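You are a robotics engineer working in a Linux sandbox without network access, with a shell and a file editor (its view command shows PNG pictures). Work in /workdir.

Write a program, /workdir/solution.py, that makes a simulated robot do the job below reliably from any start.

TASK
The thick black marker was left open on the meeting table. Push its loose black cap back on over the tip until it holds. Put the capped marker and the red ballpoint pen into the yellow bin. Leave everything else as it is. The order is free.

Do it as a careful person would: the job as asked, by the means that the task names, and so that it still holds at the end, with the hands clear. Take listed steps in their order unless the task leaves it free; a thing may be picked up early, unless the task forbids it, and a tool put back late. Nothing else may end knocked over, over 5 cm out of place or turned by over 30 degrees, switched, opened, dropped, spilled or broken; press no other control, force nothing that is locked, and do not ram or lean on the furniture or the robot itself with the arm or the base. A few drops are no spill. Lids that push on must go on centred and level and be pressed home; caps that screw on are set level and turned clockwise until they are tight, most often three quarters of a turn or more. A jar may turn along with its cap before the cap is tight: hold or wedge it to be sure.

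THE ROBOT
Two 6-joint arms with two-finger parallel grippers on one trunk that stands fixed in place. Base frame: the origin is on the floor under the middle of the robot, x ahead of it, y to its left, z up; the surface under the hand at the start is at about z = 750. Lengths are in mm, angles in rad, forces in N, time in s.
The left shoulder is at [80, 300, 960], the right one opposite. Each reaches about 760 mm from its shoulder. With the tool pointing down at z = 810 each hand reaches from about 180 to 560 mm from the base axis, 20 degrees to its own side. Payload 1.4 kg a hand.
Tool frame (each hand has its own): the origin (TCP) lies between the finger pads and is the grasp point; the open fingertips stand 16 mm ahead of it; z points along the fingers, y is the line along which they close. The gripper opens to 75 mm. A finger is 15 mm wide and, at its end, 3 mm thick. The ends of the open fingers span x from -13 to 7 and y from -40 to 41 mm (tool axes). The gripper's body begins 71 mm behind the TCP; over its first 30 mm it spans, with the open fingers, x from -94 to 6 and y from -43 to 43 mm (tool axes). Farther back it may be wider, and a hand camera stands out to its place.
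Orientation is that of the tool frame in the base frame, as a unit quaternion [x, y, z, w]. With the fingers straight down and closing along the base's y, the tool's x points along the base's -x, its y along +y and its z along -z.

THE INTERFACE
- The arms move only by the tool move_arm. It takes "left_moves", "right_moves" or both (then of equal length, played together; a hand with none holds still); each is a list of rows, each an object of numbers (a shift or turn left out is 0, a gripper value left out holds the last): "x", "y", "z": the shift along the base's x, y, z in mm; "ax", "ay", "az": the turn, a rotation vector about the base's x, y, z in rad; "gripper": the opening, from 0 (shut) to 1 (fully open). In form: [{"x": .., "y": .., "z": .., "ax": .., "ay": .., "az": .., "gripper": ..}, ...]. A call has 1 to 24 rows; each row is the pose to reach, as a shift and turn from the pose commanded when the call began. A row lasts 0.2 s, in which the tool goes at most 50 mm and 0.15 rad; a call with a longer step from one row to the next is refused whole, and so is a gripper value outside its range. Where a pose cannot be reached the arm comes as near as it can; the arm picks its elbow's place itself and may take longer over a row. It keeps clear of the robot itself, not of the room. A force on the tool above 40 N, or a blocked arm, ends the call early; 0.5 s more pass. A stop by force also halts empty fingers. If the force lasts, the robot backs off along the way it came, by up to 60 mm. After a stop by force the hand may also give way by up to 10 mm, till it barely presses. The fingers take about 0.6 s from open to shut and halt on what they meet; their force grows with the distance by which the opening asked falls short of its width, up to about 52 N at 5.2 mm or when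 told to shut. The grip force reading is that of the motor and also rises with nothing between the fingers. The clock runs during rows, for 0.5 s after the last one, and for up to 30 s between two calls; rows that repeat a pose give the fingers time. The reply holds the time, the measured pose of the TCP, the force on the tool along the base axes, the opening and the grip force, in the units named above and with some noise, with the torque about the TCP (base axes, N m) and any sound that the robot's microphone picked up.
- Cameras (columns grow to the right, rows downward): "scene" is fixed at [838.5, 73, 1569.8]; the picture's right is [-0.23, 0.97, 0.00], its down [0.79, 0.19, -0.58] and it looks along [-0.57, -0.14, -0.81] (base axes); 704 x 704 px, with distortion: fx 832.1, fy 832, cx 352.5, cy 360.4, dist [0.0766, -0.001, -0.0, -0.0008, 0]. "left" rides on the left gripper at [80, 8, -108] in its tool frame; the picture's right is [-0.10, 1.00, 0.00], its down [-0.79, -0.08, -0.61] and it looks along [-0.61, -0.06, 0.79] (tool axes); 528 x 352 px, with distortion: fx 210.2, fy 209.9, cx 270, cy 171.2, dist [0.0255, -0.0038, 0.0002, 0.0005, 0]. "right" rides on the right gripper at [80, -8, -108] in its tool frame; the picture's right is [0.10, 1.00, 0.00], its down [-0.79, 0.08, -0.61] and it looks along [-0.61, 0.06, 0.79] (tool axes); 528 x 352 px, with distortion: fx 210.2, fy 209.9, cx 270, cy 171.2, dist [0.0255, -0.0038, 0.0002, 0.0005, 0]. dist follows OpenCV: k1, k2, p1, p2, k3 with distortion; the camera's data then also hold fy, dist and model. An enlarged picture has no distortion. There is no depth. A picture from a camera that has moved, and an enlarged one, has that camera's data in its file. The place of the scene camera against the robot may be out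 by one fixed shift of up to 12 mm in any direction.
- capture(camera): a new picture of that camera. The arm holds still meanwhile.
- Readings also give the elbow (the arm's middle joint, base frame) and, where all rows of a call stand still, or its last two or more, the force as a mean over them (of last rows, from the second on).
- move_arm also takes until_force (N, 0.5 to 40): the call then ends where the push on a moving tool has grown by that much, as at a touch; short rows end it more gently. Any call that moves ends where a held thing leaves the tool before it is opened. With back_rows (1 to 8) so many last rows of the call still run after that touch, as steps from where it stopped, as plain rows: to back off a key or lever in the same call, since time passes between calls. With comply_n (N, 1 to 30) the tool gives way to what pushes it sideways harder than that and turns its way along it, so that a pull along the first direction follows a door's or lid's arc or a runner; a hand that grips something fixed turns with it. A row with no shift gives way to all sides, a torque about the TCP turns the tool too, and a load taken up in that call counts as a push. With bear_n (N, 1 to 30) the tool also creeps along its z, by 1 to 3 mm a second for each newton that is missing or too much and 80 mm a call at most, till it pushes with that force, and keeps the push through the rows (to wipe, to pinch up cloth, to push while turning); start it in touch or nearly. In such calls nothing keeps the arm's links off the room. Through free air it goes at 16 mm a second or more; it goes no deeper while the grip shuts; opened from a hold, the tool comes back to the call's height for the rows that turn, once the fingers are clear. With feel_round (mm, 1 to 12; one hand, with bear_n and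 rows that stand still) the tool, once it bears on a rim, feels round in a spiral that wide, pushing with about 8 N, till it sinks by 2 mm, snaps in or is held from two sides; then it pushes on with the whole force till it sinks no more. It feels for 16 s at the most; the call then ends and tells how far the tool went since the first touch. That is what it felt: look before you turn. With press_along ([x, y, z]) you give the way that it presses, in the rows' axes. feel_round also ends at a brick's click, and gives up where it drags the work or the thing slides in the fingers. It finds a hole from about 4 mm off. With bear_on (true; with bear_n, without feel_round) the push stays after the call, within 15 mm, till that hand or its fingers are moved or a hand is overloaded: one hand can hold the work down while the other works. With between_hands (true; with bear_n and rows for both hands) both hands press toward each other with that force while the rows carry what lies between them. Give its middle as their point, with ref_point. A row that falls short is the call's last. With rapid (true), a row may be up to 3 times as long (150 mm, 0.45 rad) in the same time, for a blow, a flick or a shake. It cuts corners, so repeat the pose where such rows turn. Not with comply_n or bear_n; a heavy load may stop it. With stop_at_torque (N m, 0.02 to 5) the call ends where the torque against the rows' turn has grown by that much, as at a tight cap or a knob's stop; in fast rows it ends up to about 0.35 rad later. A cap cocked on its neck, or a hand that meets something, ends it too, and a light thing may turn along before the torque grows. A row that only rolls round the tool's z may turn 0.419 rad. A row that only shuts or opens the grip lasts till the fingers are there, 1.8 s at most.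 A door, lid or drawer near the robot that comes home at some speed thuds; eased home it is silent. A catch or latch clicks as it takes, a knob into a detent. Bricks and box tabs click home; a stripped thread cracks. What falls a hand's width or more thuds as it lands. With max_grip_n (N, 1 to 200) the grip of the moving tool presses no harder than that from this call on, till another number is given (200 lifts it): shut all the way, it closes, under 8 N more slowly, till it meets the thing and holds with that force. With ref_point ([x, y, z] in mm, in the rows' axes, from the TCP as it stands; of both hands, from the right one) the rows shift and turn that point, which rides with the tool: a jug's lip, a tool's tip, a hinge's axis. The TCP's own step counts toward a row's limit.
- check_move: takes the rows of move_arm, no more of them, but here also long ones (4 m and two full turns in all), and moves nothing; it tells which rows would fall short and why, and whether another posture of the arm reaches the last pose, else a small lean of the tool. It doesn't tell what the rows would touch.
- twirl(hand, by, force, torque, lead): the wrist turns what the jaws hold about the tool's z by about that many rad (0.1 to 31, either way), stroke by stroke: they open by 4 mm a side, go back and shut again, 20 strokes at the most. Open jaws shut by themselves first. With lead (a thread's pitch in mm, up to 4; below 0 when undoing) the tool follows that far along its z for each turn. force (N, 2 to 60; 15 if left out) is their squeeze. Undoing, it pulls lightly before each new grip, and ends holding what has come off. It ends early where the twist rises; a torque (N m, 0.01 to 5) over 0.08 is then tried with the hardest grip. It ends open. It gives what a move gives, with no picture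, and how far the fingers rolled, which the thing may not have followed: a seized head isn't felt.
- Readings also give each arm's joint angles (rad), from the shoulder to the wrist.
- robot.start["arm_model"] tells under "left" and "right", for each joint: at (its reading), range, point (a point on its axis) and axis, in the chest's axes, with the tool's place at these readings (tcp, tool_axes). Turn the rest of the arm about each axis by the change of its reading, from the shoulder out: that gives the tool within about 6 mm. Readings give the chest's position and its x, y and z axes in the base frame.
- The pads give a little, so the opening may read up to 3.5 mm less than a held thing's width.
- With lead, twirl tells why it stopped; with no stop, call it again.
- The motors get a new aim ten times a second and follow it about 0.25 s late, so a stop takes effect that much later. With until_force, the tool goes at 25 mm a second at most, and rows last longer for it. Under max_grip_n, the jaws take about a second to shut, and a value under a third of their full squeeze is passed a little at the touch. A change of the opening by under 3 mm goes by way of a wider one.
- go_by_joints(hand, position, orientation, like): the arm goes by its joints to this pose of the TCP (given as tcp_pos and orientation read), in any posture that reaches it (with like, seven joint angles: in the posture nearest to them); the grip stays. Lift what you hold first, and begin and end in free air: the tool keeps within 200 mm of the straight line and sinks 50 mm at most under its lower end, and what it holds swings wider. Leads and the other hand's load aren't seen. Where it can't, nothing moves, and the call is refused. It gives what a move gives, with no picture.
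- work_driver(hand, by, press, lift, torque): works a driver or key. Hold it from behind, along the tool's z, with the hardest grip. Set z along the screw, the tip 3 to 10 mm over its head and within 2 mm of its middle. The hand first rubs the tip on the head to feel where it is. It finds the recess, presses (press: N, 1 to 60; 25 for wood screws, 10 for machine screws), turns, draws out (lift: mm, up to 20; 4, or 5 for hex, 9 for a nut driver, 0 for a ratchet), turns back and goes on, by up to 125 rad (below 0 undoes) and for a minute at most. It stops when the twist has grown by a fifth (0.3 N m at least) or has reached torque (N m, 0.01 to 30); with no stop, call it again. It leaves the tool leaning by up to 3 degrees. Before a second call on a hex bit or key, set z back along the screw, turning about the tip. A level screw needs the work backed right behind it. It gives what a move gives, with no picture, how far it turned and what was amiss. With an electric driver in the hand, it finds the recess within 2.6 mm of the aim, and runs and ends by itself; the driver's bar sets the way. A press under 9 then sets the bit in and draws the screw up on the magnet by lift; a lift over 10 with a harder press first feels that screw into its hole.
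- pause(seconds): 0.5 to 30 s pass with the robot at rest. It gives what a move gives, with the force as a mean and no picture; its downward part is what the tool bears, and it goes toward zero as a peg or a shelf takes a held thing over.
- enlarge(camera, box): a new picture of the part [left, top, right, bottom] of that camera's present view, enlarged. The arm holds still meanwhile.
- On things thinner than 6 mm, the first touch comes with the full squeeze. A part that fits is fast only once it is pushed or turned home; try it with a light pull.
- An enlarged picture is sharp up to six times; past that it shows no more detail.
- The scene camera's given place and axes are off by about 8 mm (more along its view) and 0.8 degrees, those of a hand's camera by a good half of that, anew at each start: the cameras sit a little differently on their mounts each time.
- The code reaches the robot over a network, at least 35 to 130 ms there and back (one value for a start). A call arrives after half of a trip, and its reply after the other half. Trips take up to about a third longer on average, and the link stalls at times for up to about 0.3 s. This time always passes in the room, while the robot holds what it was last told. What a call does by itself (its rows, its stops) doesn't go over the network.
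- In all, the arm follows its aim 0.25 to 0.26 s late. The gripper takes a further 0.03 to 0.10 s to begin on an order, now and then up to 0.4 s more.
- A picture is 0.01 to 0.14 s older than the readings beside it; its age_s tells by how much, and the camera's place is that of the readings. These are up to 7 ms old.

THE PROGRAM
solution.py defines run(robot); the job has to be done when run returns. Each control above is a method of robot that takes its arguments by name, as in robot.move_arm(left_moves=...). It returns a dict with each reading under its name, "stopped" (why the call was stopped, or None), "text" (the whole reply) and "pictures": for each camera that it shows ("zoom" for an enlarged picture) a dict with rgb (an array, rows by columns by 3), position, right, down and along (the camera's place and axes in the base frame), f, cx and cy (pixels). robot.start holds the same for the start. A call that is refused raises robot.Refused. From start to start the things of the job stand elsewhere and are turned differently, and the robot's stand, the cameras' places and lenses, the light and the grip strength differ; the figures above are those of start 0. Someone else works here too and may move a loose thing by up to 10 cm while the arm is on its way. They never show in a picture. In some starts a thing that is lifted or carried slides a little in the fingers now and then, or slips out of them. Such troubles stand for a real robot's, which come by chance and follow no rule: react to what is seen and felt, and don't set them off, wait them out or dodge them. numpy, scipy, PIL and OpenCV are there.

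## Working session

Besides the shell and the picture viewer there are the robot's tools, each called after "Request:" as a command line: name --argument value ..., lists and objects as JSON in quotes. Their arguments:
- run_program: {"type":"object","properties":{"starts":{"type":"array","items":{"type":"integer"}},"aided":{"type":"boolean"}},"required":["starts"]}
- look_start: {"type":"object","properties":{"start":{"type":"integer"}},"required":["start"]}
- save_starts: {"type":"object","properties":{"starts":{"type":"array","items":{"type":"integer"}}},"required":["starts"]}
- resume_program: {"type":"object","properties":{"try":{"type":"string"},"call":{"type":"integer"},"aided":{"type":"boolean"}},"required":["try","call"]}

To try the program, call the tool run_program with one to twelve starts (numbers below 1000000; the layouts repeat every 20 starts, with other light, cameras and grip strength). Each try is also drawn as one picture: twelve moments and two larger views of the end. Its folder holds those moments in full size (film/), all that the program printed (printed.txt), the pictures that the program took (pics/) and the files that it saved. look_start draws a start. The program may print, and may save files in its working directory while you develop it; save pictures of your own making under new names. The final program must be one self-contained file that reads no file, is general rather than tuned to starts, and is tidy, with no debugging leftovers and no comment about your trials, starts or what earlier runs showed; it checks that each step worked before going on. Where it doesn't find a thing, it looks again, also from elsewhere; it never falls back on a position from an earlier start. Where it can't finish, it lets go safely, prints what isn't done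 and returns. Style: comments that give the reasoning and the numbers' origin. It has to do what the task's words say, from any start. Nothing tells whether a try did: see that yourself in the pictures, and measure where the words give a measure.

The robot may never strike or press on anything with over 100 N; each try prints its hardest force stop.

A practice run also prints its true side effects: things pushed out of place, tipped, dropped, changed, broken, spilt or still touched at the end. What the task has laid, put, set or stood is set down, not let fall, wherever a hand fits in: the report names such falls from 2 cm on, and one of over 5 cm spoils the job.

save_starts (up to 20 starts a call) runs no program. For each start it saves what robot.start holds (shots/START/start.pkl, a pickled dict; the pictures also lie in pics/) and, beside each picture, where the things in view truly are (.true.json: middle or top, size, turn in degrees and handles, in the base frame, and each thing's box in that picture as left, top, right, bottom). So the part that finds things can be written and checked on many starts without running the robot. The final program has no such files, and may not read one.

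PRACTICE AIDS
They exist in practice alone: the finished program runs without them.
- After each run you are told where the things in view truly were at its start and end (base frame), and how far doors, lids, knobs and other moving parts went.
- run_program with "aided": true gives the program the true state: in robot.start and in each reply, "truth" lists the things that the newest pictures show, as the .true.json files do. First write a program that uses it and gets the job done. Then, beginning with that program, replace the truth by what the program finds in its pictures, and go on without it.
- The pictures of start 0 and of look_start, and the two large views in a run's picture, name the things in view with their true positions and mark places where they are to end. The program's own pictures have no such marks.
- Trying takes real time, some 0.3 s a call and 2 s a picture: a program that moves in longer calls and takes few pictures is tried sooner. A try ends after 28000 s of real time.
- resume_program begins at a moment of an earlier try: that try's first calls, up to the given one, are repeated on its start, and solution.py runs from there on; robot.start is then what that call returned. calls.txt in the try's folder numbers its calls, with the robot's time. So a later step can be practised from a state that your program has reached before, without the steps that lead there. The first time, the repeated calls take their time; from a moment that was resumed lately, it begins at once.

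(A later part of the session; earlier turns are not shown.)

```bash
cd /workdir && ls -la . src dev runs && wc -l src/*.py
```

```text
.:
total 120
drwxr-xr-x  8 agent agent  4096 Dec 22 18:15 .
drwxr-xr-x 22 root  root   4096 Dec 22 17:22 ..
drwxr-xr-x  2 agent agent  4096 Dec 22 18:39 dev
drwxr-xr-x  2 agent agent  4096 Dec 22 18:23 pics
drwxr-xr-x 10 agent agent  4096 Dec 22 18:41 runs
drwxr-xr-x 22 agent agent  4096 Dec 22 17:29 shots
-rw-r--r--  1 agent agent 84262 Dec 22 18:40 solution.py
drwxr-xr-x  2 agent agent  4096 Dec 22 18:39 src
drwxr-xr-x  3 agent agent  4096 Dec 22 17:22 start0

dev:
total 192
drwxr-xr-x 2 agent agent  4096 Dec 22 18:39 .
drwxr-xr-x 8 agent agent  4096 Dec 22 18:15 ..
-rw-r--r-- 1 agent agent  2853 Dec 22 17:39 base.py
-rw-r--r-- 1 agent agent   168 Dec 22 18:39 build.sh
-rw-r--r-- 1 agent agent  1201 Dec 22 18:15 dv.py
-rw-r--r-- 1 agent agent  1299 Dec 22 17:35 e1.py
-rw-r--r-- 1 agent agent   980 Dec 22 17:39 e2.py
-rw-r--r-- 1 agent agent  2419 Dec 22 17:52 e3.py
-rw-r--r-- 1 agent agent  1358 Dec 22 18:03 e4.py
-rw-r--r-- 1 agent agent  4770 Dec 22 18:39 hooks.py
-rw-r--r-- 1 agent agent  2646 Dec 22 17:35 hx.py
-rw-r--r-- 1 agent agent   936 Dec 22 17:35 sheet.py
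-rw-r--r-- 1 agent agent 79492 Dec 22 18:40 sol.py
-rw-r--r-- 1 agent agent  1016 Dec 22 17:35 t1.py
-rw-r--r-- 1 agent agent  1168 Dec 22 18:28 t10.py
-rw-r--r-- 1 agent agent  1795 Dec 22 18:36 t11.py
-rw-r--r-- 1 agent agent   915 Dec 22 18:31 t12.py
-rw-r--r-- 1 agent agent   766 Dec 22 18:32 t13.py
-rw-r--r-- 1 agent agent  1487 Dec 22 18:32 t14.py
-rw-r--r-- 1 agent agent  1364 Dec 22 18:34 t15.py
-rw-r--r-- 1 agent agent   580 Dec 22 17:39 t2.py
-rw-r--r-- 1 agent agent   657 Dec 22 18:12 t3.py
-rw-r--r-- 1 agent agent  3021 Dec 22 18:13 t4.py
-rw-r--r-- 1 agent agent  2078 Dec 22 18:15 t5.py
-rw-r--r-- 1 agent agent  2944 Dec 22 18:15 t6.py
-rw-r--r-- 1 agent agent  2233 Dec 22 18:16 t7.py
-rw-r--r-- 1 agent agent  1897 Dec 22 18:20 t8.py
-rw-r--r-- 1 agent agent   947 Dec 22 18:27 t9.py

runs:
total 40
drwxr-xr-x 10 agent agent 4096 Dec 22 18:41 .
drwxr-xr-x  8 agent agent 4096 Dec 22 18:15 ..
drwxr-xr-x  4 agent agent 4096 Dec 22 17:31 002_start0
drwxr-xr-x  4 agent agent 4096 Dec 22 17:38 003_start1
drwxr-xr-x  4 agent agent 4096 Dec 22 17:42 004_start1
drwxr-xr-x  4 agent agent 4096 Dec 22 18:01 005_start1
drwxr-xr-x  4 agent agent 4096 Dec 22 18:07 006_start4
drwxr-xr-x  4 agent agent 4096 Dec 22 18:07 006_start7
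drwxr-xr-x  4 agent agent 4096 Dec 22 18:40 007_start0
drwxr-xr-x  4 agent agent 4096 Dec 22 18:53 008_start0

src:
total 96
drwxr-xr-x 2 agent agent  4096 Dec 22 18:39 .
drwxr-xr-x 8 agent agent  4096 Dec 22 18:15 ..
-rw-r--r-- 1 agent agent  3820 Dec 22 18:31 10_geometry.py
-rw-r--r-- 1 agent agent  3727 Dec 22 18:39 20_shapes.py
-rw-r--r-- 1 agent agent 12938 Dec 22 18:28 30_vision.py
-rw-r--r-- 1 agent agent  8091 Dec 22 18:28 35_search.py
-rw-r--r-- 1 agent agent  6195 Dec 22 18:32 40_arms.py
-rw-r--r-- 1 agent agent 11489 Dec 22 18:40 50_rig.py
-rw-r--r-- 1 agent agent 10989 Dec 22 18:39 60_plans.py
-rw-r--r-- 1 agent agent  6865 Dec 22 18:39 70_join.py
-rw-r--r-- 1 agent agent 15378 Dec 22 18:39 80_job.py
  132 src/10_geometry.py
   66 src/20_shapes.py
  249 src/30_vision.py
  148 src/35_search.py
  110 src/40_arms.py
  235 src/50_rig.py
  196 src/60_plans.py
  136 src/70_join.py
  321 src/80_job.py
 1593 total
```

```bash
cd /workdir && cat src/00* src/10_geometry.py src/20_shapes.py src/30_vision.py 2>/dev/null
```

```text
import itertools

import cv2
import numpy as np
from scipy.spatial.distance import cdist
from scipy.spatial.transform import Rotation

X, Y, Z = np.eye(3)
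rad = np.radians
TABLE = 750.0  # height of the table top, as given


# ---------------------------------------------------------------- geometry

def unit(v):
    v = np.asarray(v, float)
    return v / np.maximum(np.linalg.norm(v, axis=-1, keepdims=True), 1e-9)


def turn(w):
    """The rotation matrix of a rotation vector, or a stack of them."""
    w = np.asarray(w, float)
    if w.ndim == 1:
        return cv2.Rodrigues(w.reshape(3, 1))[0]
    return Rotation.from_rotvec(w.reshape(-1, 3)).as_matrix().reshape(w.shape + (3,))


def turn_about(axis, angle):
    return turn(np.asarray(angle, float)[..., None] * axis)


def rotate(R, v):
    return (R @ np.asarray(v, float)[..., None])[..., 0]


def turn_vector(R):
    return Rotation.from_matrix(R).as_rotvec()


def turn_onto(a, b):
    """The smallest rotation that takes direction a onto direction b."""
    return turn(unit(np.cross(a, b)) * np.arctan2(np.linalg.norm(np.cross(a, b)), np.dot(a, b)))


def level(heading):
    return np.stack([np.cos(heading), np.sin(heading), 0.0 * heading], -1)


def heading_of(v):
    return np.arctan2(v[..., 1], v[..., 0])


def wrap(angle):
    return (angle + np.pi) % (2 * np.pi) - np.pi


def across(v, axis):
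    """The part of v that is square to the unit vector axis."""
    return v - axis * np.dot(v, axis)


def lattice(*axes):
    return np.array(list(itertools.product(*axes)), float)


def box(xs, ys, zs):
    return lattice(xs, ys, zs)


def span(half, step):
    n = int(round(half / step))
    return np.arange(-n, n + 1) * step


class Pose:
    """A rigid placement, or a stack of them. Calling it maps points; a * b chains two."""

    def __init__(self, p=(0, 0, 0), R=None):
        self.p = np.array(p, float)
        self.R = np.eye(3) if R is None else np.array(R, float)
        if self.p.ndim > 1 or self.R.ndim > 2:
            stack = np.broadcast_shapes(self.p.shape[:-1], self.R.shape[:-2])
            self.p, self.R = np.broadcast_to(self.p, stack + (3,)), np.broadcast_to(self.R, stack + (3, 3))

    def __call__(self, points):
        points = np.asarray(points, float)
        return points @ self.R.swapaxes(-1, -2) + (self.p[..., None, :] if points.ndim > 1 else self.p)

    def __mul__(self, other):
        return Pose(self.p + rotate(self.R, other.p), self.R @ other.R)

    def __getitem__(self, index):
        return Pose(self.p[index], self.R[index])

    def inverse(self):
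        back = self.R.swapaxes(-1, -2)
        return Pose(-rotate(back, self.p), back)

    def shifted(self, d):
        return Pose(self.p + d, self.R)

    def turned(self, R, about):
        return Pose(about + rotate(R, self.p - about), R @ self.R)

    def toward(self, other, share):
        w = turn_vector(other.R @ self.R.T)
        return Pose(self.p + share * (other.p - self.p), turn(share * w) @ self.R)

    def off(self, other):
        """Distance (mm) and angle (rad) to another pose."""
        return np.linalg.norm(other.p - self.p), np.linalg.norm(turn_vector(other.R @ self.R.T))

    @property
    def axis(self):
        """Pens, marker and cap have their length along their own x."""
        return self.R[..., 0]


def pose_along(p, axis, side):
    """A pose with its x along axis and its y as near to side as can be."""
    x = unit(axis)
    y = unit(across(np.asarray(side, float), x))
    return Pose(p, np.column_stack([x, y, np.cross(x, y)]))


def stack(poses):
    return Pose([pose.p for pose in poses], [pose.R for pose in poses])


def angle_about(axis, a, b):
    """The angle from a to b, seen along axis."""
    return np.arctan2(np.cross(a, b) @ axis, (a * b).sum(-1) - (a @ axis) * (b @ axis))


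# ---------------------------------------------------------------- shapes
# Sizes (mm) are measured in enlarged pictures. Each shape is a list of convex parts.

def lathe(*profile):
    """The corners of a round convex part along x, from (x, radius) pairs."""
    a = np.arange(24) * np.pi / 12
    return np.vstack([np.column_stack([np.full(24, x), r * np.cos(a), r * np.sin(a)]) for x, r in profile])


class Shape:
    def __init__(self, colour, parts, blank=(), rings=(), ends=(0, 0), radius=0.0):
        self.colour = colour  # what sets it off from the table
        self.parts = list(parts)
        self.blank = list(blank)  # parts whose own outline cannot be relied on
        self.rings = rings  # (x, way to the bright side) of the label's borders
        self.ends, self.radius = ends, radius


# Marker: x runs from the butt (-68) to the nib (68); the barrel ends in a shoulder at x = 33.
SHOULDER, NIB = 33.0, 68.0
BARREL = [lathe((-68, 7.0), (-67, 7.7), (-50.5, 7.7)), lathe((-5.9, 8.4), (SHOULDER, 8.4))]
LABEL = dict(blank=[lathe((-50.5, 8.4), (-5.9, 8.4))], rings=((-48.8, 1), (-5.9, -1)))
POINT = [lathe((SHOULDER, 6.6), (47.5, 6.6), (56, 3.7)), lathe((56, 3.7), (60, 3.3)),
         lathe((60, 2.4), (63.5, 2.4), (NIB, 1.0))]
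MARKER = Shape("black", BARREL + POINT, ends=(-68, NIB), radius=8.4, **LABEL)
# Cap: x runs from the closed end (-21) to the mouth (21); its clip lies on its +y side.
MOUTH = 21.0
CAP_BODY = lathe((-21, 7.6), (-19, 8.5), (-16, 9), (MOUTH, 9))
CAP_CLIP = box((-13, 16.5), (10.7, 11.9), (-2, 2))
CAP = Shape("black", [CAP_BODY], ends=(-21, MOUTH), radius=9.0)
CAP_WITH_CLIP = Shape("black", [CAP_BODY, CAP_CLIP], ends=CAP.ends, radius=9.0)
# Seated, the cap's mouth rests on the shoulder.
CAPPED = Shape("black", BARREL + [CAP_BODY * [-1, 1, 1] + (SHOULDER + MOUTH) * X],
               ends=(-68, SHOULDER + 2 * MOUTH), radius=8.4, **LABEL)
# Pen: x runs from the button to the tip.
PEN = Shape("red", [lathe((-65, 4.6), (13, 5.0), (47, 5.2), (65, 1.8)), lathe((-74, 2.8), (-65, 2.8))],
            ends=(-74, 65), radius=5.0)
# Bin: x runs toward its low front, z up from the table.
BIN_FLOOR = 3.0
BIN = Shape("yellow", [
    np.vstack([box((-101, 90), (-74, 74), (0,)), box((-101, 79), (-76, 76), (97,)), box((116,), (-76, 76), (47,))]),
    box((-107, 79), (-80, 80), (97, 110)), box((-120, -107), (-78, 78), (107, 110)),
    np.vstack([box((79,), (-80, 80), (97, 110)), box((120,), (-80, 80), (47, 53))])])

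# The hand, in tool axes. A finger's y is counted outward from its pad.
FINGER_EDGE = np.array([[4.8, 16.1, -29.9], [5.1, 7.8, -10.4], [5.3, 3.0, 15.8], [5.9, 1.8, 16.0],
                        [4.5, 0, 16.9], [-8.1, 0, 15.8], [-31.8, 0, -18.6]])  # as its own camera sees it
FINGER = [np.vstack([FINGER_EDGE[1:6], [[-9, 3, 16], [5, 0, -10.4], [-26, 0, -10.4], [-26, 4, -10.4]]]),
          np.array([[5, 0, -10.4], [5.1, 7.8, -10.4], [-26, 0, -10.4], [-26, 4, -10.4], [5, 0, -71],
                    [5, 30, -60], [5, 30, -71], [-70, 0, -50], [-94, 0, -62], [-94, 12, -71]])]
PAD = np.array([-2.0, 0, 8])  # where the pads hold a lying thing
TIP_CORNERS = box((-9, 5), (0,), (16,))
PALM = [box((-94, 7), (-46, 46), (-92, -62)), box((-100, -12), (-34, 34), (-230, -92))]
CAMERA_AT = {"left": np.array([80, 8, -108.0]), "right": np.array([80, -8, -108.0])}
CAMERA_AXES = {"left": [[-0.0978, 0.9952, 0], [-0.7870, -0.0773, -0.6121], [-0.6092, -0.0599, 0.7908]],
               "right": [[0.0978, 0.9952, 0], [-0.7870, 0.0773, -0.6121], [-0.6092, 0.0599, 0.7908]]}


def finger_points(points, gap, side):
    return (points + Y * gap / 2) * [1, side, 1]


def hand_parts(gap):
    return [finger_points(part, gap, side) for part in FINGER for side in (-1, 1)] + PALM


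# ---------------------------------------------------------------- pictures

def sample(image, uv):
    """Bilinear values of a picture at any array of pixel places."""
    flat = uv.reshape(-1, 2).astype(np.float32)
    flat = np.pad(flat, ((0, -len(flat) % 1024), (0, 0))).reshape(-1, 1024, 2)
    out = cv2.remap(image, flat, None, cv2.INTER_LINEAR, borderMode=cv2.BORDER_REPLICATE)
    count = uv.size // 2
    return out.reshape(flat.shape[0] * 1024, -1)[:count].reshape(uv.shape[:-1] + (-1,))


class View:
    """A picture with the pose of its camera, which may be off by about tilt rad round a pivot."""

    def __init__(self, picture, camera, pivot, tilt):
        self.rgb = np.asarray(picture["rgb"], np.float32)
        self.position, self.axes, self.pivot, self.tilt = camera.p, camera.R.T, pivot, tilt
        self.f = np.array([picture["f"], picture.get("fy", picture["f"])], float)
        self.centre = np.array([picture["cx"], picture["cy"]], float)
        self.k = np.array(picture.get("dist", (0, 0))[:2], float)
        self.free = np.ones(self.rgb.shape[:2], np.uint8)  # pixels that nothing known hides
        self.free[[0, 1, -2, -1]] = self.free[:, [0, 1, -2, -1]] = 0
        self.layers = {}

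    def depth(self, points):
        return (points - self.position) @ self.axes[2]

    def project(self, points):
        q = (np.asarray(points, float) - self.position) @ self.axes.T
        xy = q[..., :2] / np.maximum(q[..., 2:], 5.0)
        r2 = np.minimum((xy ** 2).sum(-1, keepdims=True), 3.0)  # the lens model ends outside the picture
        return self.centre + self.f * xy * (1 + self.k[0] * r2 + self.k[1] * r2 ** 2)

    def rays(self, uv):
        xy = seen = (np.asarray(uv, float) - self.centre) / self.f
        for _ in range(5):
            r2 = (xy ** 2).sum(-1, keepdims=True)
            xy = seen / (1 + self.k[0] * r2 + self.k[1] * r2 ** 2)
        return unit(xy @ self.axes[:2] + self.axes[2])

    def on_plane(self, uv, z):
        d = self.rays(uv)
        return self.position + d * (z - self.position[2]) / np.minimum(d[..., 2:], -1e-3)

    def scale(self, point):
        """Pixels per mm at a point."""
        return self.f[0] / max(self.depth(point), 30.0)

    def frame(self, points, margin):
        """A box of the picture's own shape round these points and margin mm more, or None if it gains little."""
        size = np.array(self.free.shape[::-1])
        uv = np.clip(self.project(points), 0, size)
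        share = max((np.ptp(uv, axis=0) + 2 * margin * self.scale(points.mean(0))) / size)
        half = size * max(share, 1 / 5) / 2  # enlarging stays sharp up to six times
        middle = np.clip((uv.min(0) + uv.max(0)) / 2, half, size - half)
        return [int(v) for v in np.r_[middle - half, middle + half]] if share < 0.85 else None

    def hide(self, parts, margin):
        """Leave out the pixels that these convex parts cover, and margin mm round them."""
        for part in parts:
            if self.depth(part).max() > 20:
                hull = cv2.convexHull(np.clip(self.project(part), -8000, 8000).astype(np.int32))
                cv2.fillConvexPoly(self.free, hull, 0)
                cv2.polylines(self.free, [hull], True, 0, int(2 * margin * self.scale(part.mean(0))) + 1)

    def hide_balls(self, centres, radii):
        for centre, radius, uv in zip(centres, radii, self.project(centres)):
            if self.depth(centre) > radius:
                cv2.circle(self.free, tuple(int(v) for v in uv), int(radius * self.scale(centre)), 0, -1)

    def shows(self, uv):
        h, w = self.free.shape
        return self.free[np.clip(np.rint(uv[..., 1]), 0, h - 1).astype(int),
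                         np.clip(np.rint(uv[..., 0]), 0, w - 1).astype(int)] > 0

    def layer(self, colour, blur):
        """Ratios and logarithms of the colours, which the light changes little."""
        key = colour, max(0.5, round(blur * 2) / 2)
        if key not in self.layers:
            r, g, b = cv2.split(cv2.GaussianBlur(self.rgb, (0, 0), key[1]))
            if colour == "black":  # brightness, and two hues for where the black plastic shines
                image = cv2.merge([np.log(np.maximum(np.maximum(r, g), b) + 8),
                                   1.5 * np.log((g + 20) / (r + 20)), 0.7 * np.log((b + 20) / (g + 20))])
            elif colour == "red":  # the brown floor has more green than blue, the pen has not
                image = 2 * (r - np.maximum(g, b) - 1.5 * np.maximum(g - b, 0)) / (r + g + b + 20)
                image = np.maximum(image, 0)
            else:
                image = np.maximum(3 * (np.minimum(r, 1.3 * g) - b) / (r + g + b + 20) - 0.3, 0)
            self.layers[key] = image
        return self.layers[key]

    def contrast(self, colour, inside, outside, blur):
        """How much the pairs of pixels look like a thing of that colour before something else."""
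        image = self.layer(colour, blur)
        d = sample(image, outside) - sample(image, inside)
        if colour != "black":
            return np.maximum(-d[..., 0], 0)
        brighter = np.maximum(d[..., 0], -0.25 * d[..., 0])
        return np.sqrt(brighter ** 2 + d[..., 1] ** 2 + d[..., 2] ** 2)

    def edge(self, colour, uv, normal, reach):
        return self.contrast(colour, uv - reach * normal, uv + reach * normal, reach / 1.5)


def outline(view, shape, pose, spacing):
    """Points (own axes) about spacing mm apart on a shape's outline, and their outward normals in the picture."""
    parts = shape.parts + shape.blank
    pixels = [view.project(pose(part)) for part in parts]
    hulls = [cv2.convexHull(uv.astype(np.float32), returnPoints=False).ravel() for uv in pixels]
    sides = []
    for uv, hull in zip(pixels, hulls):
        d = np.roll(uv[hull], -1, axis=0) - uv[hull]
        sides.append((uv[hull], unit(np.column_stack([d[:, 1], -d[:, 0]])), np.linalg.norm(d, axis=1)))
    step = spacing * view.scale(pose.p)
    points, normals = [], []
    for i, part in enumerate(shape.parts):
        corners, (_, normal, length) = part[hulls[i]], sides[i]
        run = np.r_[0, np.cumsum(length)]
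        at = np.arange(step / 2, run[-1], max(step, run[-1] / 400))
        k = np.minimum(np.searchsorted(run, at) - 1, len(length) - 1)
        share = ((at - run[k]) / np.maximum(length[k], 1e-9))[:, None]
        P = corners[k] + share * (np.roll(corners, -1, axis=0)[k] - corners[k])
        probe = view.project(pose(P)) + 0.3 * step * normal[k]
        keep = view.depth(pose(P)) > 20
        for j, (start, n, _) in enumerate(sides):
            if j != i:
                keep &= (probe @ n.T - (start * n).sum(1)).max(1) > 0
        points.append(P[keep])
        normals.append(normal[k][keep])
    facing = pose.inverse()(view.position)
    for x, way in shape.rings:
        a = np.arctan2(facing[2], facing[1]) + span(0.7, spacing / shape.radius / 2)
        P = np.column_stack([np.full(len(a), x), shape.radius * np.cos(a), shape.radius * np.sin(a)])
        points.append(P)
        normals.append(unit(view.project(pose(P + way * X)) - view.project(pose(P))))
    return np.vstack(points), np.vstack(normals)


class Fit:
    """A shape laid over a picture: score is the mean strength of its outline (0 to 1), seen the share in view."""

    def __init__(self, values, pose, score, seen):
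        self.values, self.pose, self.score, self.seen = values, pose, score, seen


def fit(view, colour, trace, place, start, sigma, shifts, coarse, tries=3):
    """Find the values for which an outline lies best on the picture's edges.

    place(values) gives the pose and trace(pose) the outline; sigma tells how far each value may stray
    from start. The shifts from start are tried first, with edges blurred to coarse mm. The best few are
    then drawn to the nearest edges by least squares, searching ever closer round the outline.
    """
    start, sigma = np.array(start, float), np.array(sigma, float)
    nudge = np.minimum(sigma, 1.0) * 1e-2
    scale = view.scale(place(start).p)
    fine = max(1.3, 0.12 * coarse * scale)

    def slopes(values, points):
        here = place(values)(points)
        return here, np.array([(place(values + d)(points) - here) / d.sum() for d in np.diag(nudge)])

    def rate(uv, normals, reach):
        shown = view.shows(uv)
        strength = np.tanh(view.edge(colour, uv, normals, reach) / 0.35) * shown
        return strength.sum(-1) / np.maximum(shown.sum(-1), 1), shown.mean(-1)

    points, normals = trace(place(start))
    if len(points) < 8:
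        return None
    few = slice(None, None, max(1, len(points) // 90))
    here, slope = slopes(start, points[few])
    score, seen = rate(view.project(here + np.tensordot(shifts, slope, 1)), normals[few], max(1.3, coarse * scale))
    # What is hidden counts as a weak edge, so that a sliver in view cannot win.
    merit = score * seen + 0.3 * (1 - seen) - 0.01 * ((shifts / sigma) ** 2).sum(1)
    best, best_merit = None, -np.inf
    for _ in range(tries):
        top = merit.argmax()
        if merit[top] == -np.inf:
            break
        values = start + shifts[top]
        merit[np.abs(np.tensordot(shifts - shifts[top], slope[:, ::6], 1)).max((1, 2)) < 2.5 * coarse] = -np.inf
        for search in np.array([1.5, 1.0, 0.7, 0.5, 0.35, 0.25]) * coarse * scale + 1.0:
            points, normals = trace(place(values))
            here, lean = slopes(values, points)
            uv = view.project(here)
            along = np.linspace(-search, search, 17)
            strength = view.edge(colour, uv[:, None] + along[:, None] * normals[:, None], normals[:, None],
                                 max(fine, search / 4))
            peak = np.clip((strength * np.exp(-0.35 * (along / search) ** 2)).argmax(1), 1, 15)
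            a, b, c = (strength[np.arange(len(uv)), peak + d] for d in (-1, 0, 1))
            miss = along[peak] + np.clip((c - a) / np.maximum(4 * b - 2 * a - 2 * c, 1e-6), -1, 1) * search / 8
            trust = np.tanh(b / 0.35) ** 2 * view.shows(uv)
            J = ((view.project(here + lean * nudge[:, None, None]) - uv) * normals).sum(-1).T / nudge
            change = np.zeros(len(start))
            for _ in range(4):
                # Neighbouring points err alike, so each counts as if it were some pixels unsure.
                weight = trust / (1 + ((miss - J @ change) / (0.35 * search)) ** 2) ** 2 / (1.5 * fine) ** 2
                change = np.linalg.solve((J.T * weight) @ J + np.diag(sigma ** -2),
                                         J.T @ (weight * miss) - (values - start) / sigma ** 2)
            values = values + change
        pose = place(values)
        points, normals = trace(pose)
        score, seen = rate(view.project(pose(points)), normals, 1.5 * fine)
        total = score * seen + 0.3 * (1 - seen) - 0.01 * (((values - start) / sigma) ** 2).sum()
        if total > best_merit:
            best, best_merit = Fit(values, pose, float(score), float(seen)), total
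    return best


def fit_camera_shift(view, gap):
    """How far the fingers lie from where a hand's camera (view in tool axes) expects them."""
    points, ahead = [], []
    for side in (-1, 1):
        corners = finger_points(FINGER_EDGE, gap, side)[::side]
        for a, b in zip(corners[:-1], corners[1:]):
            for share in np.linspace(0.1, 0.9, 8):
                points.append(a + share * (b - a))
                ahead.append(points[-1] + 0.01 * (b - a))
    points, ahead = np.array(points), np.array(ahead)

    def trace(pose):
        d = view.project(pose(ahead)) - view.project(pose(points))
        return points, unit(np.column_stack([-d[:, 1], d[:, 0]]))

    # The mounts are given as off by about 4.5 mm; the search spans more than twice that.
    shifts = lattice(span(10, 1), span(10, 1), span(12, 3)) @ view.axes
    return fit(view, "black", trace, Pose, np.zeros(3), [6, 6, 6], shifts, 1.2)


def fit_in_air(view, shape, guess, side, pivot, slack, coarse):
    """Fit a round thing near its guessed pose.

    slack holds how far it may be off: in mm along itself, toward side and square to both, then in rad
    about side and about that third direction. The turns go round pivot.
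    """
    frame = pose_along(pivot, guess.axis, side).R

    def place(v):
        return guess.turned(turn(frame @ (0, v[3], v[4])), pivot).shifted(frame @ v[:3])

    # Only what moves the outline much in the picture needs to be searched.
    reach = np.abs(np.array(shape.ends) - (pivot - guess.p) @ guess.axis).max()
    sight = unit(pivot - view.position) @ frame
    shown = np.sqrt(1 - sight[[0, 1, 2, 2, 1]] ** 2) * [1, 1, 1, reach / 2, reach / 2]
    shifts = lattice(*[span(half, coarse / max(share, 0.1)) for half, share in zip(slack, shown)])
    return fit(view, shape.colour, lambda pose: outline(view, shape, pose, 1.0), place, np.zeros(5),
               np.maximum(slack, [1.5, 1.5, 1.5, 0.03, 0.03]), shifts, coarse)
```

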